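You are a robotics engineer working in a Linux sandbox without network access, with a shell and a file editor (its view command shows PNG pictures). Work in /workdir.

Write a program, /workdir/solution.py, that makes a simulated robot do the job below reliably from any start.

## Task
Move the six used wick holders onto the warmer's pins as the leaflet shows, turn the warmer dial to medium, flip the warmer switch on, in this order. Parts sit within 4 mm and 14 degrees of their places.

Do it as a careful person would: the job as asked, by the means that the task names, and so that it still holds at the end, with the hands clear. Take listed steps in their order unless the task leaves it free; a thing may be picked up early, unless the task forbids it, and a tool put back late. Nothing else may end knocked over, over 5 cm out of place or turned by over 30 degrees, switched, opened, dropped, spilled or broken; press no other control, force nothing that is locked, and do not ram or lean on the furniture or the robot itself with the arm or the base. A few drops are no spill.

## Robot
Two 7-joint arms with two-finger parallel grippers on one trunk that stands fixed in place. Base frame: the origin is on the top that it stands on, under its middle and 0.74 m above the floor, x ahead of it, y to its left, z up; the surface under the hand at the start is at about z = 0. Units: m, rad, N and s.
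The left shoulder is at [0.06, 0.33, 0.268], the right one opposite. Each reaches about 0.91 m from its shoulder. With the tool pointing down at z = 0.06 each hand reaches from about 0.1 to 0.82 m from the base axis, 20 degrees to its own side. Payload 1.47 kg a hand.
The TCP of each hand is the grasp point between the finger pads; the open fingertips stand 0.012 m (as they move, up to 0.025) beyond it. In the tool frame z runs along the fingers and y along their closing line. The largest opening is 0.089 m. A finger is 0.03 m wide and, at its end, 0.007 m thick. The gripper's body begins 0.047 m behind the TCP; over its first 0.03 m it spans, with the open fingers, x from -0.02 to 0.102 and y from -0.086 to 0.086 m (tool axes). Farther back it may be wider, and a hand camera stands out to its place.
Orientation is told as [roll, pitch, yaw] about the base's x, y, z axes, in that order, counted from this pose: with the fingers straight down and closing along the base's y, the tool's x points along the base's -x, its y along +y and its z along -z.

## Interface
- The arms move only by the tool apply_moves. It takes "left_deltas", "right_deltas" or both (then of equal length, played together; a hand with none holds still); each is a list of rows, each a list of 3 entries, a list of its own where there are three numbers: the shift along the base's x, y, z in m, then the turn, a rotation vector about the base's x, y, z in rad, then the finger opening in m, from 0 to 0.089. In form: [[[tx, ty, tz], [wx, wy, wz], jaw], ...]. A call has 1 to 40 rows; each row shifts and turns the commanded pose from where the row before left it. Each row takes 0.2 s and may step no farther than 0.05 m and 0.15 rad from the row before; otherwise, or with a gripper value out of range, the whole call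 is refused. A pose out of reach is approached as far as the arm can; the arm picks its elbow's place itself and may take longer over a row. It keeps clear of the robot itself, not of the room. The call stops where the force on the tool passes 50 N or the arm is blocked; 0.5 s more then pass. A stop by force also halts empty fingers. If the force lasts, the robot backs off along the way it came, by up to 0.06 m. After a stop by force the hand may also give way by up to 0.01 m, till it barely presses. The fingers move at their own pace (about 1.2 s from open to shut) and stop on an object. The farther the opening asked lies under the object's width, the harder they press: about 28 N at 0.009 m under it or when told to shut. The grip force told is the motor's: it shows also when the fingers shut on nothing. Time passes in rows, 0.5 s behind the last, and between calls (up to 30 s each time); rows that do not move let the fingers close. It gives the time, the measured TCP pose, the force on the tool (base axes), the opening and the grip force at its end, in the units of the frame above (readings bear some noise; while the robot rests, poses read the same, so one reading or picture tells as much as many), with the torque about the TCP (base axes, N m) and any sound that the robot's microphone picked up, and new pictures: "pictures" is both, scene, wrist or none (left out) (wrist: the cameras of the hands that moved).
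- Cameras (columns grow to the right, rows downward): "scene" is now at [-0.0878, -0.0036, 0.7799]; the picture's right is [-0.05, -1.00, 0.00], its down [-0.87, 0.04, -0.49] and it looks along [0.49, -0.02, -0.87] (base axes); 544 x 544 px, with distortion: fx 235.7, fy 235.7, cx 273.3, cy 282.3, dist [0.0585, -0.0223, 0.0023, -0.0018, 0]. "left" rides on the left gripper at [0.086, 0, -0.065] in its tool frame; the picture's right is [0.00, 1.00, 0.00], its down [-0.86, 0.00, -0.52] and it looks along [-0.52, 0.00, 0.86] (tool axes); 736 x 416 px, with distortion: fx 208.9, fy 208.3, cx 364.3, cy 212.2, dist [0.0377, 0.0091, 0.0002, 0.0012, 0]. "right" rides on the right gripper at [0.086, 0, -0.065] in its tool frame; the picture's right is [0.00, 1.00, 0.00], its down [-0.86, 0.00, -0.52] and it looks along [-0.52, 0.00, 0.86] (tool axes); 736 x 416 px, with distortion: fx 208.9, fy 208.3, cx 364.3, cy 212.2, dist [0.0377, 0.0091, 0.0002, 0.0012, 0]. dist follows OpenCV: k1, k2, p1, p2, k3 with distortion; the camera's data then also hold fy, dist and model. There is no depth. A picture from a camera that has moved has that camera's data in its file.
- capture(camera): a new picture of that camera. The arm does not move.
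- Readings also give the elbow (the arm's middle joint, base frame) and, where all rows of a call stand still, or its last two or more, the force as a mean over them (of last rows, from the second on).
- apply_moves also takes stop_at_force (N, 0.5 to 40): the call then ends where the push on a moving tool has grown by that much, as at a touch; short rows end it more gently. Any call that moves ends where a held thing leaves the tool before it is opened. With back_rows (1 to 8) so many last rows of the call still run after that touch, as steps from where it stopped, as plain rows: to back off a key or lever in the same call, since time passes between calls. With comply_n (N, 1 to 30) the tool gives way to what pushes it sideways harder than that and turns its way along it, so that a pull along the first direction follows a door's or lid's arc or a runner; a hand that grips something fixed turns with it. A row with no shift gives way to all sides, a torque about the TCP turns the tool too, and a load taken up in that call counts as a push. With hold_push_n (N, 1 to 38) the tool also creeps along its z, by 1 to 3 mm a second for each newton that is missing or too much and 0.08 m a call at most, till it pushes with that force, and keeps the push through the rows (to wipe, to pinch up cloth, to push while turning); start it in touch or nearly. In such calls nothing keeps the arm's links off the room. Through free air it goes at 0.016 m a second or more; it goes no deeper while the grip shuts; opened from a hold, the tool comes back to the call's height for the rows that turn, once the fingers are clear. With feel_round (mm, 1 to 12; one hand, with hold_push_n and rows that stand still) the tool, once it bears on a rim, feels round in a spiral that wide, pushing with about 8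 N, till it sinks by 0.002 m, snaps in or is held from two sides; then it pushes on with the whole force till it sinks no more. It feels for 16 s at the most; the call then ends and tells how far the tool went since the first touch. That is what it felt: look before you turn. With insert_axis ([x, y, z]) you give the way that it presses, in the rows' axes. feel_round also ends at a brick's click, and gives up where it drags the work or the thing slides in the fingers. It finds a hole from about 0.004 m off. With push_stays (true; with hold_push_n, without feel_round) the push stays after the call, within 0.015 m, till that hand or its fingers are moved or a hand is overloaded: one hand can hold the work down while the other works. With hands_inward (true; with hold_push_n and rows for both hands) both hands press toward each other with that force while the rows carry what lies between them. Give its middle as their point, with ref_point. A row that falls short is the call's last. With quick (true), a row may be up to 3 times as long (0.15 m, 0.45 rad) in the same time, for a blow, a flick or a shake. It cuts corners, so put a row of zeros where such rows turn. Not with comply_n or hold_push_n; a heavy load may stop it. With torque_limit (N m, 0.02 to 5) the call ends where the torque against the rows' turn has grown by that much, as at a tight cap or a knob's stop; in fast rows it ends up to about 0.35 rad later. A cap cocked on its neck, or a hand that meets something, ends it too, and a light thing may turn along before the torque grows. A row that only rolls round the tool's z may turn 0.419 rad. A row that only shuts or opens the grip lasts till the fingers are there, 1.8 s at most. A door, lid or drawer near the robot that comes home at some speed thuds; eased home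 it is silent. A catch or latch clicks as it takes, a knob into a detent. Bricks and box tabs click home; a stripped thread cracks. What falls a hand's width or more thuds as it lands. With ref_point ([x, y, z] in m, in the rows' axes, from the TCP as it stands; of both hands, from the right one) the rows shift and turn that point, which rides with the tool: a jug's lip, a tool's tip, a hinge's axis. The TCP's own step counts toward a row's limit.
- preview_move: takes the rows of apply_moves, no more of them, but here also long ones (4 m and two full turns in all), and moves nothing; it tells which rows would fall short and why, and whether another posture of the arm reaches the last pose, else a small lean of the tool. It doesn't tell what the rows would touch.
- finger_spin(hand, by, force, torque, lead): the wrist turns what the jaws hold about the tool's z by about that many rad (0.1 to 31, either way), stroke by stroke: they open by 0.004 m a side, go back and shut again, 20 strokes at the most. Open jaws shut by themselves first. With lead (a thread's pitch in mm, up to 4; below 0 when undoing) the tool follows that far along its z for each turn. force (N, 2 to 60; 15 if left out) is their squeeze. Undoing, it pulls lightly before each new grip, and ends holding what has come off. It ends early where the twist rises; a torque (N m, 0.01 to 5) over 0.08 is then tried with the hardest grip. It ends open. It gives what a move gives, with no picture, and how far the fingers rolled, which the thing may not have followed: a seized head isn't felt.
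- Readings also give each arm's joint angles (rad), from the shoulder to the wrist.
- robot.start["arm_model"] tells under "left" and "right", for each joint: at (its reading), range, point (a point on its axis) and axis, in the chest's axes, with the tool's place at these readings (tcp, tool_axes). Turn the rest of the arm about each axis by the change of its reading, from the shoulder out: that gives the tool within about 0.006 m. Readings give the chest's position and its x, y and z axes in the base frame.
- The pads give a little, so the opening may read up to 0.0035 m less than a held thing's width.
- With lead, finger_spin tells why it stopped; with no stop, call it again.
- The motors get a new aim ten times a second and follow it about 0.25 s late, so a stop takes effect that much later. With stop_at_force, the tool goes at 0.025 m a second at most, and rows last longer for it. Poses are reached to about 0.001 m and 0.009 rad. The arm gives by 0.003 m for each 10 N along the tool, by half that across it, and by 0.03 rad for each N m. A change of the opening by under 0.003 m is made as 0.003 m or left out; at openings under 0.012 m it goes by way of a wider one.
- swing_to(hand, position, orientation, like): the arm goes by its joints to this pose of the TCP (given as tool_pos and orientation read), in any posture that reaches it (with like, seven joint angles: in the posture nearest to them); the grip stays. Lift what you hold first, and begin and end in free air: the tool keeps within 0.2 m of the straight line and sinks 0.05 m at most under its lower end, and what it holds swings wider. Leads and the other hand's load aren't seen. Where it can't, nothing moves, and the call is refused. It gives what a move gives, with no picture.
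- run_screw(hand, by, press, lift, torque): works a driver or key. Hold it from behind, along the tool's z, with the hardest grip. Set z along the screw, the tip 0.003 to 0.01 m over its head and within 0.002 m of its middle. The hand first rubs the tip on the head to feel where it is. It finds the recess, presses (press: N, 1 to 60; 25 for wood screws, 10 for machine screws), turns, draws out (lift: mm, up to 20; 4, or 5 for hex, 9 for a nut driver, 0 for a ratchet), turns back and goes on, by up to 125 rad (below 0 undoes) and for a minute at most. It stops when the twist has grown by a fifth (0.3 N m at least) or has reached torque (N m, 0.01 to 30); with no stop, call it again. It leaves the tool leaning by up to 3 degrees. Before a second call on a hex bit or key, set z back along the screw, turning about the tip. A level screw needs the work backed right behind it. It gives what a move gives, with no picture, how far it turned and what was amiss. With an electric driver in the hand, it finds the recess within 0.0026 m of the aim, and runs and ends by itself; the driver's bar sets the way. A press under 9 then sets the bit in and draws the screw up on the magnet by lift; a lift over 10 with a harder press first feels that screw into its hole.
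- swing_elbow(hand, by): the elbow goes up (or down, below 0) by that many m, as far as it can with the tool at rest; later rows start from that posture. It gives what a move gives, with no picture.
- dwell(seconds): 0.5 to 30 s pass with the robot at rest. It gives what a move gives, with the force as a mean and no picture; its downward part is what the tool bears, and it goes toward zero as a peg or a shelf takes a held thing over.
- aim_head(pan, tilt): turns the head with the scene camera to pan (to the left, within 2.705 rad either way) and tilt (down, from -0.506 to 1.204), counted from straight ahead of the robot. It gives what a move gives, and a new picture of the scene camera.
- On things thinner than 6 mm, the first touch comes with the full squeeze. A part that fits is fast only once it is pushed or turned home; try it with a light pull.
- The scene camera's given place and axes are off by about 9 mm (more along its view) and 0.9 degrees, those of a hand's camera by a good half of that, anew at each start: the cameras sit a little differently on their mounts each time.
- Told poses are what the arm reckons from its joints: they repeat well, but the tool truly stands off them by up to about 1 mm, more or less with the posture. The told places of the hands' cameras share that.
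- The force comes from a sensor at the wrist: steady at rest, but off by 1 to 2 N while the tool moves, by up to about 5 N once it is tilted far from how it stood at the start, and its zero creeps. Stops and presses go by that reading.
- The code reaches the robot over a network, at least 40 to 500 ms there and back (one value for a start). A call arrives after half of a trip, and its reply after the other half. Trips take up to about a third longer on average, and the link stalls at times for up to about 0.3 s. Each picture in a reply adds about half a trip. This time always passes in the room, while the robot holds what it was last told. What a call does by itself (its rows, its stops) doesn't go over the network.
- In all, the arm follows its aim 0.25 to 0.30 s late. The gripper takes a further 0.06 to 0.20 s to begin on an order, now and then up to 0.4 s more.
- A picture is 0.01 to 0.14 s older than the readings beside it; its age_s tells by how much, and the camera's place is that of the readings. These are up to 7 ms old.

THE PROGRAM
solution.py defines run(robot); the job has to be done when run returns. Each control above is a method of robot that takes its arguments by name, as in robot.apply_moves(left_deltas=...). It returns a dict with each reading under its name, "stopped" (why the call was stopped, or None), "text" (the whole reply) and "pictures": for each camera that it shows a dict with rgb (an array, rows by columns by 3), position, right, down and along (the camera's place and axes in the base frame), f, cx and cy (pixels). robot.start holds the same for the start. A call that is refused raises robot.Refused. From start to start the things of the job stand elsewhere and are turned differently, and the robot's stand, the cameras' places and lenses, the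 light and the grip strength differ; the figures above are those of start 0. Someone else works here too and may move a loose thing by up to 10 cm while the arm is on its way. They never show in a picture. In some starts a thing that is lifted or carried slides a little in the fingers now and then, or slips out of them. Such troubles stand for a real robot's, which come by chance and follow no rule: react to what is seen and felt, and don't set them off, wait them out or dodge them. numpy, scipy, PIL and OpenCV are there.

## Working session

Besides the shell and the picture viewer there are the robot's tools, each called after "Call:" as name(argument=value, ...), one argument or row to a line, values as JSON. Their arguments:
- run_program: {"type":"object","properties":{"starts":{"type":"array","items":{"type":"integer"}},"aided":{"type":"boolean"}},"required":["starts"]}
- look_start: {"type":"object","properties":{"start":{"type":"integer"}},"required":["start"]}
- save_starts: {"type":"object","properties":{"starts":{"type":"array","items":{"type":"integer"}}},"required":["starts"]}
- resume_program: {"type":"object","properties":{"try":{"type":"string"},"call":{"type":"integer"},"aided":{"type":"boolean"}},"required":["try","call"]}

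Start 0 reads:
clock: 0.0
left_tool_pos: [0.3274, 0.2153, 0.3563]
left_orientation: [0.0, 0.0, 0.0]
left_wrist_force: [0.0, 0.0, 0.0]
left_ft_torque: [0.0, 0.0, 0.0]
left_finger_gap: 0.089
left_gripper_force: 0.0
left_joint angles: [1.122, -0.735, -0.457, 2.215, -0.3, 1.606, -2.379]
left_elbow: [0.0111, 0.4859, 0.517]
right_tool_pos: [0.3791, -0.0991, 0.416]
right_orientation: [0.0, 0.0, 0.0]
right_wrist_force: [0.0, 0.0, 0.0]
right_ft_torque: [0.0, 0.0, 0.0]
right_finger_gap: 0.089
right_gripper_force: 0.0
right_joint angles: [0.86, -0.248, -0.192, 1.752, -0.047, 1.632, -2.47]
right_elbow: [0.0528, -0.3531, 0.5651]
chest position: [-0.0001, 0.0002, 0.2678]
chest axes: [[1.0, -0.0002, 0.0], [0.0002, 1.0, 0.0], [0.0, 0.0, 1.0]]
head pan, tilt: [-0.049, 1.056]
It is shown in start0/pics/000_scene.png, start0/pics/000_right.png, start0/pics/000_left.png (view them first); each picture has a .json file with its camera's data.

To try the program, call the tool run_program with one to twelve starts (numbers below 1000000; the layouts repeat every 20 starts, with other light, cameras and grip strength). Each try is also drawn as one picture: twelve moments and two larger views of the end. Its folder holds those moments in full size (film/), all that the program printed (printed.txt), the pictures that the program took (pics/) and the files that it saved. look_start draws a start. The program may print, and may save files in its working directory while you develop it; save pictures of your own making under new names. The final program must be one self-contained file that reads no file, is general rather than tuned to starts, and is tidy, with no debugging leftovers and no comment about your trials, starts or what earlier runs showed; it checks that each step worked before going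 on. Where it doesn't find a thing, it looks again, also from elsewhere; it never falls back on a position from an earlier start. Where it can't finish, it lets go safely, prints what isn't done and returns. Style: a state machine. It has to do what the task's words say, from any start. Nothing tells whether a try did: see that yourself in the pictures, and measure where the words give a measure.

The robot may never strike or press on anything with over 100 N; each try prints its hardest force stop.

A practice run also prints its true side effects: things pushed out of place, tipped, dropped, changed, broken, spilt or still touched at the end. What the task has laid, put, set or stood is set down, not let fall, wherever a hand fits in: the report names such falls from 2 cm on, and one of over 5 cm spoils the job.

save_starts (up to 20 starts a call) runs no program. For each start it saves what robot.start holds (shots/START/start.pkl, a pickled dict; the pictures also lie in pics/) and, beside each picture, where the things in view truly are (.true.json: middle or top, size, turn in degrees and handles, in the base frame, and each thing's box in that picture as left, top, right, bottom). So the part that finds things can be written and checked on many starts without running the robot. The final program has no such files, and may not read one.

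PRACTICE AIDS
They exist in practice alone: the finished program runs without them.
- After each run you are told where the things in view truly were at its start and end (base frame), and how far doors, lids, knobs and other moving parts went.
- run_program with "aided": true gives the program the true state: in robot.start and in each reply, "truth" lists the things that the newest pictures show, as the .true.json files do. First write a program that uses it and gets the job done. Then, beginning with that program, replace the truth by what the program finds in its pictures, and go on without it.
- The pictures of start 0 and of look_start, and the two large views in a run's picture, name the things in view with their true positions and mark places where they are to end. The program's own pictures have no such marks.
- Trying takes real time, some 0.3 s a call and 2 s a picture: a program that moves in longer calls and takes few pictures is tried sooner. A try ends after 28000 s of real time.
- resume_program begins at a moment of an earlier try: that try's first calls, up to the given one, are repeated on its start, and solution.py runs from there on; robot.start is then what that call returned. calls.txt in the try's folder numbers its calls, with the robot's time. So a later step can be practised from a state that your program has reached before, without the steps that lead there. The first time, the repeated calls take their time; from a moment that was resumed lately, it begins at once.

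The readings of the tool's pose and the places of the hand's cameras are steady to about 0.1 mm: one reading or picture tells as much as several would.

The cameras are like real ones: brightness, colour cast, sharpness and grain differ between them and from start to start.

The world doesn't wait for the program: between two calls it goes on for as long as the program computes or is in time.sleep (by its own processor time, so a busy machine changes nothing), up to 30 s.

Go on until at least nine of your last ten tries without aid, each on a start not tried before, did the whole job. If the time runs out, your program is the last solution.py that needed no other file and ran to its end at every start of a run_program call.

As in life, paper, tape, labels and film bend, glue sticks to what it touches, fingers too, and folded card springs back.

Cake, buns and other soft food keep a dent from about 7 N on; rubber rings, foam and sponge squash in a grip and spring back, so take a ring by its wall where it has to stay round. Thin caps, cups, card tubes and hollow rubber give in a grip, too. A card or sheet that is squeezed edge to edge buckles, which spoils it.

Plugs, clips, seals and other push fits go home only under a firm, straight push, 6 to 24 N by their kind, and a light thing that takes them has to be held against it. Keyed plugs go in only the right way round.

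```bash
cd /workdir; ls -laR . | head -50; for f in start0/pics/*.json; do echo $f; cat $f; echo; done
```

```text
.:
total 16
drwxr-xr-x  4 agent agent 4096 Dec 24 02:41 .
drwxr-xr-x 22 root  root  4096 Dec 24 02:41 ..
drwxr-xr-x  2 agent agent 4096 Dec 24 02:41 pics
drwxr-xr-x  3 agent agent 4096 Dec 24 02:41 start0

./pics:
total 8
drwxr-xr-x 2 agent agent 4096 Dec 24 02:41 .
drwxr-xr-x 4 agent agent 4096 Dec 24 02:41 ..

./start0:
total 12
drwxr-xr-x 3 agent agent 4096 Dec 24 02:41 .
drwxr-xr-x 4 agent agent 4096 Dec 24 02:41 ..
drwxr-xr-x 2 agent agent 4096 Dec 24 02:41 pics

./start0/pics:
total 1208
drwxr-xr-x 2 agent agent   4096 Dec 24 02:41 .
drwxr-xr-x 3 agent agent   4096 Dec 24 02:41 ..
-rw-r--r-- 1 agent agent    272 Jan  1  1970 000_left.json
-rw-r--r-- 1 agent agent 398927 Jan  1  1970 000_left.png
-rw-r--r-- 1 agent agent    270 Jan  1  1970 000_right.json
-rw-r--r-- 1 agent agent 441676 Jan  1  1970 000_right.png
-rw-r--r-- 1 agent agent    280 Jan  1  1970 000_scene.json
-rw-r--r-- 1 agent agent 371620 Jan  1  1970 000_scene.png
start0/pics/000_left.json
{"position": [0.2412, 0.2163, 0.4206], "right": [-0.0001, 1.0, 0.001], "down": [0.8562, -0.0005, 0.5166], "along": [0.5166, 0.0009, -0.8562], "f": 208.9, "cx": 364.3, "cy": 212.2, "fy": 208.3, "dist": [0.0377, 0.0091, 0.0002, 0.0012, 0], "model": "radial", "age_s": 0.023}
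start0/pics/000_right.json
{"position": [0.2922, -0.0985, 0.4805], "right": [0.0, 1.0, 0.0017], "down": [0.8562, -0.0009, 0.5167], "along": [0.5167, 0.0013, -0.8562], "f": 208.9, "cx": 364.3, "cy": 212.2, "fy": 208.3, "dist": [0.0377, 0.0091, 0.0002, 0.0012, 0], "model": "radial", "age_s": 0.052}
start0/pics/000_scene.json
{"position": [-0.0878, -0.0036, 0.7799], "right": [-0.0499, -0.9988, 0.0], "down": [-0.8694, 0.0434, -0.4922], "along": [0.4916, -0.0246, -0.8705], "f": 235.7, "cx": 273.3, "cy": 282.3, "fy": 235.7, "dist": [0.0585, -0.0223, 0.0023, -0.0018, 0], "model": "radial", "age_s": 0.033}
```

View /workdir/start0/pics/000_scene.png

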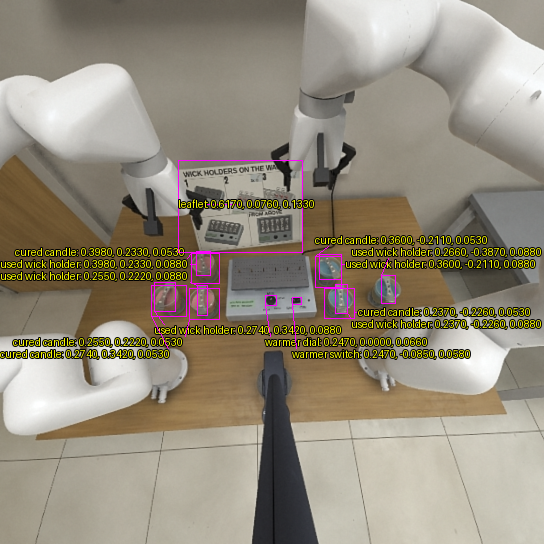

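View /workdir/start0/pics/000_right.png

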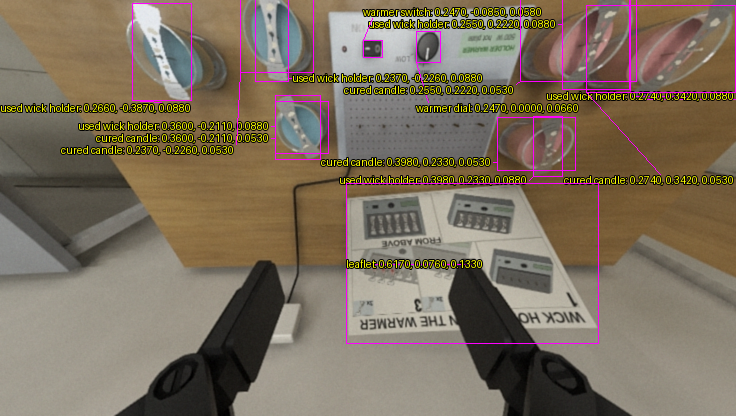

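View /workdir/start0/pics/000_left.png

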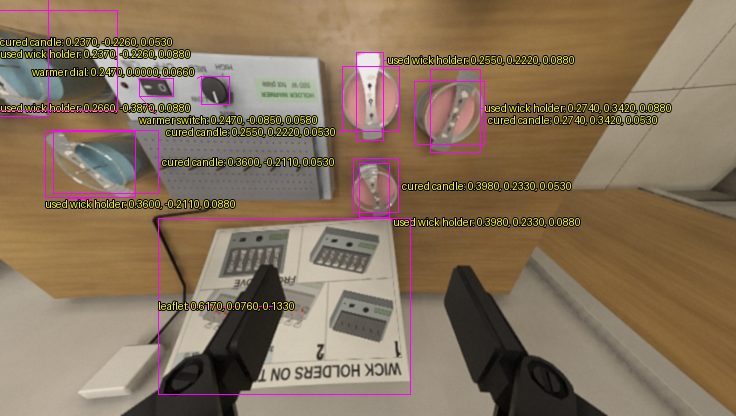

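Call:
save_starts(
  starts=[0,1,2,3,4,5,6,7,8,9,10,11,12,13,14,15,16,17,18,19],
)

```text
shots/0: start.pkl, pics/000_scene.true.json, pics/000_right.true.json, pics/000_left.true.json
shots/1: start.pkl, pics/000_scene.true.json, pics/000_right.true.json, pics/000_left.true.json
shots/2: start.pkl, pics/000_scene.true.json, pics/000_right.true.json, pics/000_left.true.json
shots/3: start.pkl, pics/000_scene.true.json, pics/000_right.true.json, pics/000_left.true.json
shots/4: start.pkl, pics/000_scene.true.json, pics/000_right.true.json, pics/000_left.true.json
shots/5: start.pkl, pics/000_scene.true.json, pics/000_right.true.json, pics/000_left.true.json
shots/6: start.pkl, pics/000_scene.true.json, pics/000_right.true.json, pics/000_left.true.json
shots/7: start.pkl, pics/000_scene.true.json, pics/000_right.true.json, pics/000_left.true.json
shots/8: start.pkl, pics/000_scene.true.json, pics/000_right.true.json, pics/000_left.true.json
shots/9: start.pkl, pics/000_scene.true.json, pics/000_right.true.json, pics/000_left.true.json
shots/10: start.pkl, pics/000_scene.true.json, pics/000_right.true.json, pics/000_left.true.json
shots/11: start.pkl, pics/000_scene.true.json, pics/000_right.true.json, pics/000_left.true.json
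shots/12: start.pkl, pics/000_scene.true.json, pics/000_right.true.json, pics/000_left.true.json
shots/13: start.pkl, pics/000_scene.true.json, pics/000_right.true.json, pics/000_left.true.json
shots/14: start.pkl, pics/000_scene.true.json, pics/000_right.true.json, pics/000_left.true.json
shots/15: start.pkl, pics/000_scene.true.json, pics/000_right.true.json, pics/000_left.true.json
shots/16: start.pkl, pics/000_scene.true.json, pics/000_right.true.json, pics/000_left.true.json
shots/17: start.pkl, pics/000_scene.true.json, pics/000_right.true.json, pics/000_left.true.json
shots/18: start.pkl, pics/000_scene.true.json, pics/000_right.true.json, pics/000_left.true.json
shots/19: start.pkl, pics/000_scene.true.json, pics/000_right.true.json, pics/000_left.true.json
```

Call:
look_start(
  start=1,
)

```text
clock: 0.0
left_tool_pos: [0.3408, 0.1938, 0.4004]
left_orientation: [0.0, 0.0, 0.002]
left_wrist_force: [0.0, 0.0, 0.0]
left_ft_torque: [0.0, 0.0, 0.0]
left_finger_gap: 0.0888
left_gripper_force: 0.1
left_joint angles: [0.857, -0.552, -0.269, 2.028, -0.14, 1.648, -2.525]
left_elbow: [-0.002, 0.4221, 0.544]
right_tool_pos: [0.3836, -0.0775, 0.4016]
right_orientation: [0.0, 0.0, 0.0]
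right_wrist_force: [0.0, 0.0, 0.0]
right_ft_torque: [0.0, 0.0, 0.0]
right_finger_gap: 0.0888
right_gripper_force: 0.0
right_joint angles: [0.717, -0.201, -0.047, 1.756, -0.009, 1.585, -2.471]
right_elbow: [0.056, -0.337, 0.5661]
chest position: [0.0, 0.0001, 0.2681]
chest axes: [[1.0, 0.0, 0.0], [0.0, 1.0, 0.0], [0.0, 0.0, 1.0]]
head pan, tilt: [-0.012, 1.061]
pictures: runs/002_start1/pics/000_scene.png, runs/002_start1/pics/000_right.png, runs/002_start1/pics/000_left.png
```

```bash
cd /workdir; ls -R shots/0; cat shots/0/pics/000_scene.true.json; echo; python3 -c "
import pickle
d=pickle.load(open('shots/0/start.pkl','rb'))
for k,v in d.items():
    if k=='pictures':
        for c,p in v.items(): print(c,{a:(b if a!='rgb' else b.shape) for a,b in p.items()})
    else: print(k,v)
"; nproc; free -g; python3 -c "import cv2, scipy, numpy; print(cv2.__version__, scipy.__version__, numpy.__version__)"; pip list 2>/dev/null
```

```text
shots/0:
pics
start.pkl

shots/0/pics:
000_left.json
000_left.png
000_left.true.json
000_right.json
000_right.png
000_right.true.json
000_scene.json
000_scene.png
000_scene.true.json
{"time_s": 0.0, "things": [{"name": "used wick holder", "centre": [0.255, 0.222, 0.088], "size": [0.105, 0.029, 0.008], "yaw": 5.0, "tilt": 0, "foot_top_z": [0.084, 0.092], "box": [197, 285, 207, 315]}, {"name": "used wick holder", "centre": [0.398, 0.233, 0.088], "size": [0.105, 0.029, 0.008], "yaw": 16.0, "tilt": 0, "foot_top_z": [0.084, 0.092], "box": [196, 251, 210, 275]}, {"name": "used wick holder", "centre": [0.274, 0.342, 0.088], "size": [0.105, 0.029, 0.008], "yaw": -11.0, "tilt": 0, "foot_top_z": [0.084, 0.092], "box": [154, 282, 175, 311]}, {"name": "used wick holder", "centre": [0.237, -0.226, 0.088], "size": [0.105, 0.029, 0.008], "yaw": -6.0, "tilt":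 0, "foot_top_z": [0.084, 0.092], "box": [335, 284, 347, 313]}, {"name": "used wick holder", "centre": [0.36, -0.211, 0.088], "size": [0.105, 0.029, 0.008], "yaw": 22.0, "tilt": 0, "foot_top_z": [0.084, 0.092], "box": [319, 254, 341, 279]}, {"name": "used wick holder", "centre": [0.266, -0.387, 0.088], "size": [0.105, 0.029, 0.008], "yaw": -6.0, "tilt": 0, "foot_top_z": [0.084, 0.092], "box": [381, 275, 395, 303]}, {"name": "warmer dial", "centre": [0.247, 0.0, 0.066], "handles": [[0.247, 0.0, 0.068]], "moves": "turns", "axis": [0.0, 0.0, -1.0], "pivot": [0.247, 0.0, 0.056], "now": 0.0, "shut_open": [0.0, 210.0], "box": [265, 295, 276, 305]}, {"name": "warmer switch", "centre": [0.247, -0.085, 0.058], "moves": "turns", "axis": [1.0, 0.0, 0.0], "pivot": [0.247, -0.085, 0.057], "now": -0.0, "shut_open": [0.0, 24.0], "box": [292, 297, 301, 304]}, {"name": "cured candle", "centre": [0.255, 0.222, 0.053], "size": [0.08, 0.078, 0.106], "yaw": -73.0, "tilt": 0, "foot_top_z": [0.0, 0.106], "box": [189, 288, 219, 319]}, {"name": "cured candle", "centre": [0.398, 0.233, 0.053], "size": [0.08, 0.078, 0.106], "yaw": -81.0, "tilt": 0, "foot_top_z": [0.0, 0.106], "box": [191, 253, 219, 283]}, {"name": "cured candle", "centre": [0.274, 0.342, 0.053], "size": [0.08, 0.078, 0.106], "yaw": -77.0, "tilt": 0, "foot_top_z": [0.0, 0.106], "box": [151, 285, 186, 316]}, {"name": "cured candle", "centre": [0.36, -0.211, 0.053], "size": [0.08, 0.078, 0.106], "yaw": -63.0, "tilt": 0, "foot_top_z": [0.0, 0.106], "box": [315, 256, 341, 287]}, {"name": "leaflet", "centre": [0.617, 0.076, 0.133], "size": [0.42, 0.193, 0.265], "yaw": -85.0, "tilt": 0, "foot_top_z": [0.0, 0.265], "box": [178, 160, 302, 252]}, {"name": "cured candle", "centre": [0.237, -0.226, 0.053], "size": [0.08, 0.078, 0.106], "yaw":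 -110.0, "tilt": 0, "foot_top_z": [0.0, 0.106], "box": [324, 288, 354, 318]}]}
stopped None
text clock: 0.0
left_tool_pos: [0.3274, 0.2153, 0.3563]
left_orientation: [0.0, 0.0, 0.0]
left_wrist_force: [0.0, 0.0, 0.0]
left_ft_torque: [0.0, 0.0, 0.0]
left_finger_gap: 0.089
left_gripper_force: 0.0
left_joint angles: [1.122, -0.735, -0.457, 2.215, -0.3, 1.606, -2.379]
left_elbow: [0.0111, 0.4859, 0.517]
right_tool_pos: [0.3791, -0.0991, 0.416]
right_orientation: [0.0, 0.0, 0.0]
right_wrist_force: [0.0, 0.0, 0.0]
right_ft_torque: [0.0, 0.0, 0.0]
right_finger_gap: 0.089
right_gripper_force: 0.0
right_joint angles: [0.86, -0.248, -0.192, 1.752, -0.047, 1.632, -2.47]
right_elbow: [0.0528, -0.3531, 0.5651]
chest position: [-0.0001, 0.0002, 0.2678]
chest axes: [[1.0, -0.0002, 0.0], [0.0002, 1.0, 0.0], [0.0, 0.0, 1.0]]
head pan, tilt: [-0.049, 1.056]
clock 0.0
left_tool_pos [0.3274, 0.2153, 0.3563]
left_orientation [0.0, 0.0, 0.0]
left_wrist_force [0.0, 0.0, 0.0]
left_ft_torque [0.0, 0.0, 0.0]
left_finger_gap 0.089
left_gripper_force 0.0
left_joint angles [1.122, -0.735, -0.457, 2.215, -0.3, 1.606, -2.379]
left_elbow [0.0111, 0.4859, 0.517]
right_tool_pos [0.3791, -0.0991, 0.416]
right_orientation [0.0, 0.0, 0.0]
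right_wrist_force [0.0, 0.0, 0.0]
right_ft_torque [0.0, 0.0, 0.0]
right_finger_gap 0.089
right_gripper_force 0.0
right_joint angles [0.86, -0.248, -0.192, 1.752, -0.047, 1.632, -2.47]
right_elbow [0.0528, -0.3531, 0.5651]
chest position [-0.0001, 0.0002, 0.2678]
chest axes [[1.0, -0.0002, 0.0], [0.0002, 1.0, 0.0], [0.0, 0.0, 1.0]]
head pan, tilt [-0.049, 1.056]
scene {'position': array([-0.0878, -0.0036,  0.7799]), 'right': array([-0.0499, -0.9988,  0.    ]), 'down': array([-0.8694,  0.0434, -0.4922]), 'along': array([ 0.4916, -0.0246, -0.8705]), 'f': 235.7, 'cx': 273.3, 'cy': 282.3, 'fy': 235.7, 'dist': array([ 0.0585, -0.0223,  0.0023, -0.0018,  0.    ]), 'model': 'radial', 'age_s': 0.033, 'rgb': (544, 544, 3)}
right {'position': array([ 0.2922, -0.0985,  0.4805]), 'right': array([0.    , 1.    , 0.0017]), 'down': array([ 0.8562, -0.0009,  0.5167]), 'along': array([ 0.5167,  0.0013, -0.8562]), 'f': 208.9, 'cx': 364.3, 'cy': 212.2, 'fy': 208.3, 'dist': array([0.0377, 0.0091, 0.0002, 0.0012, 0.    ]), 'model': 'radial', 'age_s': 0.052, 'rgb': (416, 736, 3)}
left {'position': array([0.2412, 0.2163, 0.4206]), 'right': array([-1.e-04,  1.e+00,  1.e-03]), 'down': array([ 8.562e-01, -5.000e-04,  5.166e-01]), 'along': array([ 0.5166,  0.0009, -0.8562]), 'f': 208.9, 'cx': 364.3, 'cy': 212.2, 'fy': 208.3, 'dist': array([0.0377, 0.0091, 0.0002, 0.0012, 0.    ]), 'model': 'radial', 'age_s': 0.023, 'rgb': (416, 736, 3)}
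arm_model {'left': {'at': [1.12242, -0.73496, -0.4564, 2.21552, -0.30037, 1.60623, -2.37906], 'range': [[-3.05433, 3.05433], [-2.02458, 2.05949], [-3.05433, 3.05433], [-0.05236, 3.15905], [-3.05433, 3.05433], [-1.65806, 3.10669], [-3.05433, 3.05433]], 'point': [[0.06, 0.33, 0.0], [0.06, 0.33, 0.0], [-0.0252, 0.507, 0.2174], [0.0108, 0.4856, 0.249], [0.2724, 0.2676, 0.3351], [0.2724, 0.2676, 0.3351], [0.3273, 0.2151, 0.2381]], 'axis': [[0.0, 0.0, -1.0], [0.9012, 0.4335, 0.0], [0.2906, -0.6043, -0.7419], [0.6672, 0.6838, -0.2955], [-0.7229, 0.6901, -0.0353], [0.6905, 0.7233, 0.0001], [0.0, -0.0001, 1.0]], 'slides': [False, False, False, False, False, False, False], 'tcp': [0.3273, 0.2151, 0.0883], 'tool_axes': [[-1.0, -0.0004, 0.0], [-0.0004, 1.0, 0.0001], [0.0, 0.0001, -1.0]]}, 'right': {'at': [0.8608, -0.24766, -0.19234, 1.75283, -0.0466, 1.63171, -2.47051], 'range': [[-3.05433, 3.05433], [-2.02458, 2.05949], [-3.05433, 3.05433], [-0.05236, 3.15905], [-3.05433, 3.05433], [-1.65806, 3.10669], [-3.05433, 3.05433]], 'point': [[0.06, -0.33, 0.0], [0.06, -0.33, 0.0], [0.0132, -0.3845, 0.2841], [0.0533, -0.3531, 0.2967], [0.3196, -0.1463, 0.3949], [0.3196, -0.1463, 0.3949], [0.3791, -0.099, 0.298]], 'axis': [[0.0, 0.0, 1.0], [-0.7584, 0.6518, 0.0], [-0.1598, -0.186, 0.9695], [-0.6236, 0.7803, 0.0469], [0.7815, 0.6209, 0.0611], [-0.6221, 0.783, 0.0004], [-0.0001, 0.0005, -1.0]], 'slides': [False, False, False, False, False, False, False], 'tcp': [0.3791, -0.0989, 0.1482], 'tool_axes': [[-1.0, -0.0003, 0.0001], [-0.0003, 1.0, 0.0005], [-0.0001, 0.0005, -1.0]]}}
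2
               total        used        free      shared  buff/cache   available
Mem:               3           0           3           0           0           3
Swap:              0           0           0
4.12.0 1.16.1 2.3.5
```

View /workdir/runs/002_start1/pics/000_scene.png

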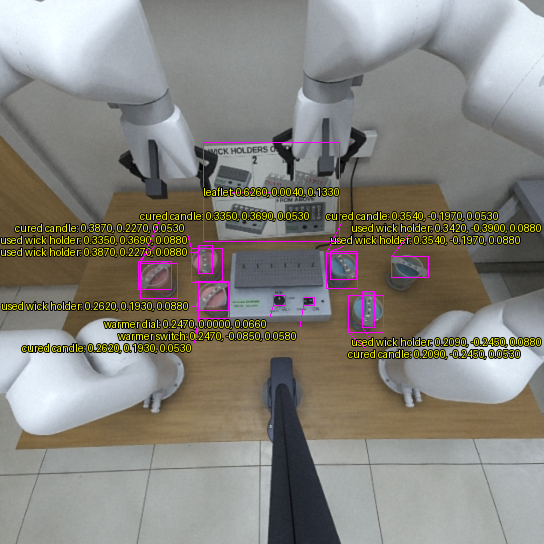

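```bash
cd /workdir; python3 -c "
import json,pickle
for s in range(20):
    seen={}
    for c in ['scene','left','right']:
        for t in json.load(open(f'shots/{s}/pics/000_{c}.true.json'))['things']:
            seen[(t['name'],tuple(t['centre']))]=t
    d=pickle.load(open(f'shots/{s}/start.pkl','rb'))
    print('==',s,d['left_tool_pos'],d['right_tool_pos'],d['head pan, tilt'] if 'head pan, tilt' in d else '')
    for k,t in sorted(seen.items()):
        if 'candle' in k[0]: 
            continue
        print('  ',k[0],k[1],t.get('size'),t.get('yaw'),t.get('axis'),t.get('now'),t.get('shut_open'),t.get('foot_top_z'))
    print('   candle',[t['size'] for k,t in seen.items() if 'candle' in k[0]][:1])
"
python3 -c "
from PIL import Image
ims=[Image.open(f'/workdir/shots/{s}/pics/000_scene.png').crop((122,130,422,340)) for s in range(20)]
W=Image.new('RGB',(300*5,210*4))
for i,m in enumerate(ims): W.paste(m,(300*(i%5),210*(i//5)))
W.save('/workdir/pics/m_scene.png')
"
```

```text
== 0 [0.3274, 0.2153, 0.3563] [0.3791, -0.0991, 0.416] [-0.049, 1.056]
   leaflet (0.617, 0.076, 0.133) [0.42, 0.193, 0.265] -85.0 None None None [0.0, 0.265]
   used wick holder (0.237, -0.226, 0.088) [0.105, 0.029, 0.008] -6.0 None None None [0.084, 0.092]
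   used wick holder (0.255, 0.222, 0.088) [0.105, 0.029, 0.008] 5.0 None None None [0.084, 0.092]
   used wick holder (0.266, -0.387, 0.088) [0.105, 0.029, 0.008] -6.0 None None None [0.084, 0.092]
   used wick holder (0.274, 0.342, 0.088) [0.105, 0.029, 0.008] -11.0 None None None [0.084, 0.092]
   used wick holder (0.36, -0.211, 0.088) [0.105, 0.029, 0.008] 22.0 None None None [0.084, 0.092]
   used wick holder (0.398, 0.233, 0.088) [0.105, 0.029, 0.008] 16.0 None None None [0.084, 0.092]
   warmer dial (0.247, 0.0, 0.066) None None [0.0, 0.0, -1.0] 0.0 [0.0, 210.0] None
   warmer switch (0.247, -0.085, 0.058) None None [1.0, 0.0, 0.0] -0.0 [0.0, 24.0] None
   candle [[0.08, 0.078, 0.106]]
== 1 [0.3408, 0.1938, 0.4004] [0.3836, -0.0775, 0.4016] [-0.012, 1.061]
   leaflet (0.626, 0.004, 0.133) [0.42, 0.193, 0.265] -88.0 None None None [0.0, 0.265]
   used wick holder (0.209, -0.245, 0.088) [0.105, 0.029, 0.008] -13.0 None None None [0.084, 0.092]
   used wick holder (0.262, 0.193, 0.088) [0.105, 0.029, 0.008] -41.0 None None None [0.084, 0.092]
   used wick holder (0.335, 0.369, 0.088) [0.105, 0.029, 0.008] -36.0 None None None [0.084, 0.092]
   used wick holder (0.342, -0.39, 0.088) [0.105, 0.029, 0.008] 56.0 None None None [0.084, 0.092]
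   used wick holder (0.354, -0.197, 0.088) [0.105, 0.029, 0.008] 23.0 None None None [0.084, 0.092]
   used wick holder (0.387, 0.227, 0.088) [0.105, 0.029, 0.008] 15.0 None None None [0.084, 0.092]
   warmer dial (0.247, 0.0, 0.066) None None [0.0, 0.0, -1.0] 0.0 [0.0, 210.0] None
   warmer switch (0.247, -0.085, 0.058) None None [1.0, 0.0, 0.0] -0.0 [0.0, 24.0] None
   candle [[0.08, 0.078, 0.106]]
== 2 [0.3873, 0.0562, 0.3304] [0.3414, -0.1919, 0.3862] [-0.094, 1.026]
   leaflet (0.648, -0.068, 0.133) [0.42, 0.193, 0.265] -94.0 None None None [0.0, 0.265]
   used wick holder (0.233, -0.35, 0.088) [0.105, 0.029, 0.008] 20.0 None None None [0.084, 0.092]
   used wick holder (0.245, 0.091, 0.088) [0.105, 0.029, 0.008] -18.0 None None None [0.084, 0.092]
   used wick holder (0.25, 0.275, 0.088) [0.105, 0.029, 0.008] 0.0 None None None [0.084, 0.092]
   used wick holder (0.431, -0.299, 0.088) [0.105, 0.029, 0.008] -5.0 None None None [0.084, 0.092]
   used wick holder (0.458, -0.441, 0.088) [0.105, 0.029, 0.008] 20.0 None None None [0.084, 0.092]
   used wick holder (0.46, 0.119, 0.088) [0.105, 0.029, 0.008] 10.0 None None None [0.084, 0.092]
   warmer dial (0.247, -0.1, 0.066) None None [0.0, 0.0, -1.0] 0.0 [0.0, 210.0] None
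   warmer switch (0.247, -0.185, 0.058) None None [1.0, 0.0, 0.0] -0.0 [0.0, 24.0] None
   candle [[0.08, 0.078, 0.106]]
== 3 [0.4615, 0.0303, 0.3781] [0.1076, -0.7278, 0.3925] [-0.3, 1.108]
   leaflet (0.604, -0.084, 0.133) [0.42, 0.193, 0.265] -89.0 None None None [0.0, 0.265]
   used wick holder (0.222, 0.076, 0.088) [0.105, 0.029, 0.008] 12.0 None None None [0.084, 0.092]
   used wick holder (0.236, -0.36, 0.088) [0.105, 0.029, 0.008] -13.0 None None None [0.084, 0.092]
   used wick holder (0.259, 0.231, 0.088) [0.105, 0.029, 0.008] -10.0 None None None [0.084, 0.092]
   used wick holder (0.267, -0.514, 0.088) [0.105, 0.029, 0.008] 4.0 None None None [0.084, 0.092]
   used wick holder (0.371, -0.35, 0.088) [0.105, 0.029, 0.008] 11.0 None None None [0.084, 0.092]
   used wick holder (0.412, 0.054, 0.088) [0.105, 0.029, 0.008] 30.0 None None None [0.084, 0.092]
   warmer dial (0.197, -0.15, 0.066) None None [0.0, 0.0, -1.0] 0.0 [0.0, 210.0] None
   warmer switch (0.197, -0.235, 0.058) None None [1.0, 0.0, 0.0] -0.0 [0.0, 24.0] None
   candle [[0.08, 0.078, 0.106]]
== 4 [0.4628, -0.0066, 0.3693] [0.3385, -0.4133, 0.4272] [-0.243, 1.049]
   leaflet (0.591, -0.068, 0.133) [0.42, 0.193, 0.265] -92.0 None None None [0.0, 0.265]
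   used wick holder (0.237, 0.053, 0.088) [0.105, 0.029, 0.008] 15.0 None None None [0.084, 0.092]
   used wick holder (0.242, -0.378, 0.088) [0.105, 0.029, 0.008] 25.0 None None None [0.084, 0.092]
   used wick holder (0.28, 0.206, 0.088) [0.105, 0.029, 0.008] -42.0 None None None [0.084, 0.092]
   used wick holder (0.353, -0.487, 0.088) [0.105, 0.029, 0.008] 29.0 None None None [0.084, 0.092]
   used wick holder (0.379, -0.344, 0.088) [0.105, 0.029, 0.008] -4.0 None None None [0.084, 0.092]
   used wick holder (0.411, 0.073, 0.088) [0.105, 0.029, 0.008] -2.0 None None None [0.084, 0.092]
   warmer dial (0.197, -0.15, 0.066) None None [0.0, 0.0, -1.0] 0.0 [0.0, 210.0] None
   warmer switch (0.197, -0.235, 0.058) None None [1.0, 0.0, 0.0] -0.0 [0.0, 24.0] None
   candle [[0.08, 0.078, 0.106]]
== 5 [0.3807, 0.2641, 0.3895] [0.3801, -0.0931, 0.3656] [0.017, 1.014]
   leaflet (0.569, 0.104, 0.133) [0.42, 0.193, 0.265] -88.0 None None None [0.0, 0.265]
   used wick holder (0.2, -0.239, 0.088) [0.105, 0.029, 0.008] 9.0 None None None [0.084, 0.092]
   used wick holder (0.242, 0.207, 0.088) [0.105, 0.029, 0.008] -29.0 None None None [0.084, 0.092]
   used wick holder (0.303, 0.393, 0.088) [0.105, 0.029, 0.008] -44.0 None None None [0.084, 0.092]
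   used wick holder (0.372, -0.189, 0.088) [0.105, 0.029, 0.008] 9.0 None None None [0.084, 0.092]
   used wick holder (0.384, 0.192, 0.088) [0.105, 0.029, 0.008] 0.0 None None None [0.084, 0.092]
   used wick holder (0.393, -0.346, 0.088) [0.105, 0.029, 0.008] 37.0 None None None [0.084, 0.092]
   warmer dial (0.197, 0.0, 0.066) None None [0.0, 0.0, -1.0] 0.0 [0.0, 210.0] None
   warmer switch (0.197, -0.085, 0.058) None None [1.0, 0.0, 0.0] -0.0 [0.0, 24.0] None
   candle [[0.08, 0.078, 0.106]]
== 6 [0.46, 0.0521, 0.3438] [0.3172, -0.2284, 0.426] [-0.342, 1.03]
   leaflet (0.625, -0.151, 0.133) [0.42, 0.193, 0.265] -90.0 None None None [0.0, 0.265]
   used wick holder (0.237, -0.538, 0.088) [0.105, 0.029, 0.008] 46.0 None None None [0.084, 0.092]
   used wick holder (0.245, -0.409, 0.088) [0.105, 0.029, 0.008] 20.0 None None None [0.084, 0.092]
   used wick holder (0.257, 0.113, 0.088) [0.105, 0.029, 0.008] -13.0 None None None [0.084, 0.092]
   used wick holder (0.446, -0.343, 0.088) [0.105, 0.029, 0.008] 0.0 None None None [0.084, 0.092]
   used wick holder (0.452, 0.061, 0.088) [0.105, 0.029, 0.008] -5.0 None None None [0.084, 0.092]
   used wick holder (0.453, 0.191, 0.088) [0.105, 0.029, 0.008] -46.0 None None None [0.084, 0.092]
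   warmer dial (0.247, -0.15, 0.066) None None [0.0, 0.0, -1.0] 0.0 [0.0, 210.0] None
   warmer switch (0.247, -0.235, 0.058) None None [1.0, 0.0, 0.0] -0.0 [0.0, 24.0] None
   candle [[0.08, 0.078, 0.106]]
== 7 [0.3704, 0.1266, 0.3445] [0.3438, -0.1876, 0.4024] [-0.098, 1.052]
   leaflet (0.647, -0.035, 0.133) [0.42, 0.193, 0.265] -89.0 None None None [0.0, 0.265]
   used wick holder (0.226, 0.144, 0.088) [0.105, 0.029, 0.008] -4.0 None None None [0.084, 0.092]
   used wick holder (0.258, -0.241, 0.088) [0.105, 0.029, 0.008] 31.0 None None None [0.084, 0.092]
   used wick holder (0.307, -0.42, 0.088) [0.105, 0.029, 0.008] 37.0 None None None [0.084, 0.092]
   used wick holder (0.356, 0.143, 0.088) [0.105, 0.029, 0.008] 4.0 None None None [0.084, 0.092]
   used wick holder (0.401, -0.281, 0.088) [0.105, 0.029, 0.008] -20.0 None None None [0.084, 0.092]
   used wick holder (0.432, 0.307, 0.088) [0.105, 0.029, 0.008] -46.0 None None None [0.084, 0.092]
   warmer dial (0.247, -0.05, 0.066) None None [0.0, 0.0, -1.0] 0.0 [0.0, 210.0] None
   warmer switch (0.247, -0.135, 0.058) None None [1.0, 0.0, 0.0] -0.0 [0.0, 24.0] None
   candle [[0.08, 0.078, 0.106]]
== 8 [0.4146, 0.206, 0.3331] [0.376, -0.1119, 0.3525] [-0.051, 1.045]
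   leaflet (0.623, 0.033, 0.133) [0.42, 0.193, 0.265] -86.0 None None None [0.0, 0.265]
   used wick holder (0.205, -0.226, 0.088) [0.105, 0.029, 0.008] 26.0 None None None [0.084, 0.092]
   used wick holder (0.254, 0.272, 0.088) [0.105, 0.029, 0.008] 1.0 None None None [0.084, 0.092]
   used wick holder (0.352, -0.363, 0.088) [0.105, 0.029, 0.008] 44.0 None None None [0.084, 0.092]
   used wick holder (0.387, 0.199, 0.088) [0.105, 0.029, 0.008] 27.0 None None None [0.084, 0.092]
   used wick holder (0.4, 0.35, 0.088) [0.105, 0.029, 0.008] 5.0 None None None [0.084, 0.092]
   used wick holder (0.433, -0.217, 0.088) [0.105, 0.029, 0.008] 10.0 None None None [0.084, 0.092]
   warmer dial (0.247, 0.0, 0.066) None None [0.0, 0.0, -1.0] 0.0 [0.0, 210.0] None
   warmer switch (0.247, -0.085, 0.058) None None [1.0, 0.0, 0.0] -0.0 [0.0, 24.0] None
   candle [[0.08, 0.078, 0.106]]
== 9 [0.3921, 0.2465, 0.3249] [0.3818, -0.0864, 0.3979] [-0.08, 1.103]
   leaflet (0.586, 0.027, 0.133) [0.42, 0.193, 0.265] -96.0 None None None [0.0, 0.265]
   used wick holder (0.183, 0.194, 0.088) [0.105, 0.029, 0.008] 25.0 None None None [0.084, 0.092]
   used wick holder (0.205, -0.38, 0.088) [0.105, 0.029, 0.008] 5.0 None None None [0.084, 0.092]
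   used wick holder (0.234, -0.223, 0.088) [0.105, 0.029, 0.008] 39.0 None None None [0.084, 0.092]
   used wick holder (0.346, 0.22, 0.088) [0.105, 0.029, 0.008] 14.0 None None None [0.084, 0.092]
   used wick holder (0.362, 0.374, 0.088) [0.105, 0.029, 0.008] -2.0 None None None [0.084, 0.092]
   used wick holder (0.371, -0.219, 0.088) [0.105, 0.029, 0.008] 18.0 None None None [0.084, 0.092]
   warmer dial (0.197, 0.0, 0.066) None None [0.0, 0.0, -1.0] 0.0 [0.0, 210.0] None
   warmer switch (0.197, -0.085, 0.058) None None [1.0, 0.0, 0.0] -0.0 [0.0, 24.0] None
   candle [[0.08, 0.078, 0.106]]
== 10 [0.3479, 0.1789, 0.4194] [0.3705, -0.1256, 0.3435] 
   leaflet (0.632, -0.063, 0.133) [0.42, 0.193, 0.265] -90.0 None None None [0.0, 0.265]
   used wick holder (0.228, 0.213, 0.088) [0.105, 0.029, 0.008] -37.0 None None None [0.084, 0.092]
   used wick holder (0.26, -0.408, 0.088) [0.105, 0.029, 0.008] -13.0 None None None [0.084, 0.092]
   used wick holder (0.305, -0.254, 0.088) [0.105, 0.029, 0.008] 22.0 None None None [0.084, 0.092]
   used wick holder (0.408, 0.29, 0.088) [0.105, 0.029, 0.008] -26.0 None None None [0.084, 0.092]
   used wick holder (0.438, -0.267, 0.088) [0.105, 0.029, 0.008] 0.0 None None None [0.084, 0.092]
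   used wick holder (0.453, 0.184, 0.088) [0.105, 0.029, 0.008] -1.0 None None None [0.084, 0.092]
   warmer dial (0.247, -0.05, 0.066) None None [0.0, 0.0, -1.0] 0.0 [0.0, 210.0] None
   warmer switch (0.247, -0.135, 0.058) None None [1.0, 0.0, 0.0] -0.0 [0.0, 24.0] None
   candle [[0.08, 0.078, 0.106]]
== 11 [0.3614, 0.1514, 0.3492] [0.3432, -0.1892, 0.3867] [-0.197, 1.131]
   leaflet (0.575, 0.019, 0.133) [0.42, 0.193, 0.265] -94.0 None None None [0.0, 0.265]
   used wick holder (0.192, 0.218, 0.088) [0.105, 0.029, 0.008] -33.0 None None None [0.084, 0.092]
   used wick holder (0.231, -0.276, 0.088) [0.105, 0.029, 0.008] -9.0 None None None [0.084, 0.092]
   used wick holder (0.269, -0.432, 0.088) [0.105, 0.029, 0.008] 41.0 None None None [0.084, 0.092]
   used wick holder (0.332, 0.253, 0.088) [0.105, 0.029, 0.008] -13.0 None None None [0.084, 0.092]
   used wick holder (0.359, -0.291, 0.088) [0.105, 0.029, 0.008] -5.0 None None None [0.084, 0.092]
   used wick holder (0.394, 0.141, 0.088) [0.105, 0.029, 0.008] 19.0 None None None [0.084, 0.092]
   warmer dial (0.197, -0.05, 0.066) None None [0.0, 0.0, -1.0] 0.0 [0.0, 210.0] None
   warmer switch (0.197, -0.135, 0.058) None None [1.0, 0.0, 0.0] -0.0 [0.0, 24.0] None
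   candle [[0.08, 0.078, 0.106]]
== 12 [0.3418, 0.1908, 0.4253] [0.3832, -0.0809, 0.3631] [-0.052, 1.201]
   leaflet (0.612, 0.025, 0.133) [0.42, 0.193, 0.265] -95.0 None None None [0.0, 0.265]
   used wick holder (0.191, -0.24, 0.088) [0.105, 0.029, 0.008] 47.0 None None None [0.084, 0.092]
   used wick holder (0.246, 0.233, 0.088) [0.105, 0.029, 0.008] 21.0 None None None [0.084, 0.092]
   used wick holder (0.345, -0.204, 0.088) [0.105, 0.029, 0.008] -37.0 None None None [0.084, 0.092]
   used wick holder (0.365, 0.385, 0.088) [0.105, 0.029, 0.008] -23.0 None None None [0.084, 0.092]
   used wick holder (0.4, -0.369, 0.088) [0.105, 0.029, 0.008] 43.0 None None None [0.084, 0.092]
   used wick holder (0.425, 0.232, 0.088) [0.105, 0.029, 0.008] -14.0 None None None [0.084, 0.092]
   warmer dial (0.247, 0.0, 0.066) None None [0.0, 0.0, -1.0] 0.0 [0.0, 210.0] None
   warmer switch (0.247, -0.085, 0.058) None None [1.0, 0.0, 0.0] -0.0 [0.0, 24.0] None
   candle [[0.08, 0.078, 0.106]]
== 13 [0.3177, 0.0407, 0.3767] [0.3582, -0.2931, 0.3214] [-0.223, 1.087]
   leaflet (0.598, -0.136, 0.133) [0.42, 0.193, 0.265] -90.0 None None None [0.0, 0.265]
   used wick holder (0.201, -0.451, 0.088) [0.105, 0.029, 0.008] 11.0 None None None [0.084, 0.092]
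   used wick holder (0.211, 0.254, 0.088) [0.105, 0.029, 0.008] -22.0 None None None [0.084, 0.092]
   used wick holder (0.229, 0.119, 0.088) [0.105, 0.029, 0.008] -25.0 None None None [0.084, 0.092]
   used wick holder (0.246, -0.291, 0.088) [0.105, 0.029, 0.008] 29.0 None None None [0.084, 0.092]
   used wick holder (0.373, -0.326, 0.088) [0.105, 0.029, 0.008] -22.0 None None None [0.084, 0.092]
   used wick holder (0.373, 0.113, 0.088) [0.105, 0.029, 0.008] -19.0 None None None [0.084, 0.092]
   warmer dial (0.197, -0.1, 0.066) None None [0.0, 0.0, -1.0] 0.0 [0.0, 210.0] None
   warmer switch (0.197, -0.185, 0.058) None None [1.0, 0.0, 0.0] -0.0 [0.0, 24.0] None
   candle [[0.08, 0.078, 0.106]]
== 14 [0.3462, 0.1838, 0.377] [0.3702, -0.1285, 0.3908] [-0.009, 1.028]
   leaflet (0.64, -0.019, 0.133) [0.42, 0.193, 0.265] -91.0 None None None [0.0, 0.265]
   used wick holder (0.234, -0.24, 0.088) [0.105, 0.029, 0.008] 1.0 None None None [0.084, 0.092]
   used wick holder (0.234, 0.207, 0.088) [0.105, 0.029, 0.008] 9.0 None None None [0.084, 0.092]
   used wick holder (0.303, 0.352, 0.088) [0.105, 0.029, 0.008] -61.0 None None None [0.084, 0.092]
   used wick holder (0.349, -0.394, 0.088) [0.105, 0.029, 0.008] 56.0 None None None [0.084, 0.092]
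   used wick holder (0.432, -0.21, 0.088) [0.105, 0.029, 0.008] -14.0 None None None [0.084, 0.092]
   used wick holder (0.446, 0.225, 0.088) [0.105, 0.029, 0.008] 26.0 None None None [0.084, 0.092]
   warmer dial (0.247, 0.0, 0.066) None None [0.0, 0.0, -1.0] 0.0 [0.0, 210.0] None
   warmer switch (0.247, -0.085, 0.058) None None [1.0, 0.0, 0.0] -0.0 [0.0, 24.0] None
   candle [[0.08, 0.078, 0.106]]
== 15 [0.312, 0.2365, 0.4079] [0.3897, -0.0371, 0.4272] [0.119, 1.035]
   leaflet (0.656, 0.028, 0.133) [0.42, 0.193, 0.265] -93.0 None None None [0.0, 0.265]
   used wick holder (0.222, -0.177, 0.088) [0.105, 0.029, 0.008] 36.0 None None None [0.084, 0.092]
   used wick holder (0.246, 0.271, 0.088) [0.105, 0.029, 0.008] -42.0 None None None [0.084, 0.092]
   used wick holder (0.257, 0.399, 0.088) [0.105, 0.029, 0.008] -49.0 None None None [0.084, 0.092]
   used wick holder (0.274, -0.319, 0.088) [0.105, 0.029, 0.008] 6.0 None None None [0.084, 0.092]
   used wick holder (0.404, -0.139, 0.088) [0.105, 0.029, 0.008] -43.0 None None None [0.084, 0.092]
   used wick holder (0.444, 0.27, 0.088) [0.105, 0.029, 0.008] -20.0 None None None [0.084, 0.092]
   warmer dial (0.247, 0.05, 0.066) None None [0.0, 0.0, -1.0] 0.0 [0.0, 210.0] None
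   warmer switch (0.247, -0.035, 0.058) None None [1.0, 0.0, 0.0] -0.0 [0.0, 24.0] None
   candle [[0.08, 0.078, 0.106]]
== 16 [0.3885, 0.0518, 0.2988] [0.3402, -0.1937, 0.3819] [-0.223, 1.035]
   leaflet (0.639, -0.043, 0.133) [0.42, 0.193, 0.265] -88.0 None None None [0.0, 0.265]
   used wick holder (0.231, -0.333, 0.088) [0.105, 0.029, 0.008] -12.0 None None None [0.084, 0.092]
   used wick holder (0.248, 0.16, 0.088) [0.105, 0.029, 0.008] 10.0 None None None [0.084, 0.092]
   used wick holder (0.388, -0.459, 0.088) [0.105, 0.029, 0.008] -9.0 None None None [0.084, 0.092]
   used wick holder (0.394, -0.317, 0.088) [0.105, 0.029, 0.008] -41.0 None None None [0.084, 0.092]
   used wick holder (0.441, 0.222, 0.088) [0.105, 0.029, 0.008] 16.0 None None None [0.084, 0.092]
   used wick holder (0.444, 0.105, 0.088) [0.105, 0.029, 0.008] -2.0 None None None [0.084, 0.092]
   warmer dial (0.247, -0.1, 0.066) None None [0.0, 0.0, -1.0] 0.0 [0.0, 210.0] None
   warmer switch (0.247, -0.185, 0.058) None None [1.0, 0.0, 0.0] -0.0 [0.0, 24.0] None
   candle [[0.08, 0.078, 0.106]]
== 17 [0.3749, 0.1129, 0.3779] [0.3364, -0.2002, 0.4234] [-0.087, 1.201]
   leaflet (0.639, -0.064, 0.133) [0.42, 0.193, 0.265] -86.0 None None None [0.0, 0.265]
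   used wick holder (0.25, 0.146, 0.088) [0.105, 0.029, 0.008] 11.0 None None None [0.084, 0.092]
   used wick holder (0.269, 0.284, 0.088) [0.105, 0.029, 0.008] -58.0 None None None [0.084, 0.092]
   used wick holder (0.276, -0.312, 0.088) [0.105, 0.029, 0.008] 37.0 None None None [0.084, 0.092]
   used wick holder (0.406, -0.3, 0.088) [0.105, 0.029, 0.008] -23.0 None None None [0.084, 0.092]
   used wick holder (0.429, -0.46, 0.088) [0.105, 0.029, 0.008] -2.0 None None None [0.084, 0.092]
   used wick holder (0.44, 0.102, 0.088) [0.105, 0.029, 0.008] 24.0 None None None [0.084, 0.092]
   warmer dial (0.247, -0.1, 0.066) None None [0.0, 0.0, -1.0] 0.0 [0.0, 210.0] None
   warmer switch (0.247, -0.185, 0.058) None None [1.0, 0.0, 0.0] -0.0 [0.0, 24.0] None
   candle [[0.08, 0.078, 0.106]]
== 18 [0.5204, 0.0896, 0.3599] [0.3107, -0.2385, 0.427] [-0.192, 1.079]
   leaflet (0.607, -0.005, 0.133) [0.42, 0.193, 0.265] -87.0 None None None [0.0, 0.265]
   used wick holder (0.197, 0.098, 0.088) [0.105, 0.029, 0.008] -16.0 None None None [0.084, 0.092]
   used wick holder (0.269, 0.265, 0.088) [0.105, 0.029, 0.008] 7.0 None None None [0.084, 0.092]
   used wick holder (0.312, -0.424, 0.088) [0.105, 0.029, 0.008] 24.0 None None None [0.084, 0.092]
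   used wick holder (0.32, -0.305, 0.088) [0.105, 0.029, 0.008] 43.0 None None None [0.084, 0.092]
   used wick holder (0.323, 0.122, 0.088) [0.105, 0.029, 0.008] 35.0 None None None [0.084, 0.092]
   used wick holder (0.44, -0.335, 0.088) [0.105, 0.029, 0.008] -5.0 None None None [0.084, 0.092]
   warmer dial (0.247, -0.1, 0.066) None None [0.0, 0.0, -1.0] 0.0 [0.0, 210.0] None
   warmer switch (0.247, -0.185, 0.058) None None [1.0, 0.0, 0.0] -0.0 [0.0, 24.0] None
   candle [[0.08, 0.078, 0.106]]
== 19 [0.3812, 0.0884, 0.3717] [0.377, -0.2686, 0.3449] [-0.188, 1.042]
   leaflet (0.649, -0.109, 0.133) [0.42, 0.193, 0.265] -93.0 None None None [0.0, 0.265]
   used wick holder (0.223, 0.093, 0.088) [0.105, 0.029, 0.008] 17.0 None None None [0.084, 0.092]
   used wick holder (0.238, 0.249, 0.088) [0.105, 0.029, 0.008] -43.0 None None None [0.084, 0.092]
   used wick holder (0.268, -0.444, 0.088) [0.105, 0.029, 0.008] 28.0 None None None [0.084, 0.092]
   used wick holder (0.28, -0.331, 0.088) [0.105, 0.029, 0.008] 26.0 None None None [0.084, 0.092]
   used wick holder (0.406, 0.108, 0.088) [0.105, 0.029, 0.008] 25.0 None None None [0.084, 0.092]
   used wick holder (0.43, -0.301, 0.088) [0.105, 0.029, 0.008] 6.0 None None None [0.084, 0.092]
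   warmer dial (0.247, -0.1, 0.066) None None [0.0, 0.0, -1.0] 0.0 [0.0, 210.0] None
   warmer switch (0.247, -0.185, 0.058) None None [1.0, 0.0, 0.0] -0.0 [0.0, 24.0] None
   candle [[0.08, 0.078, 0.106]]
```

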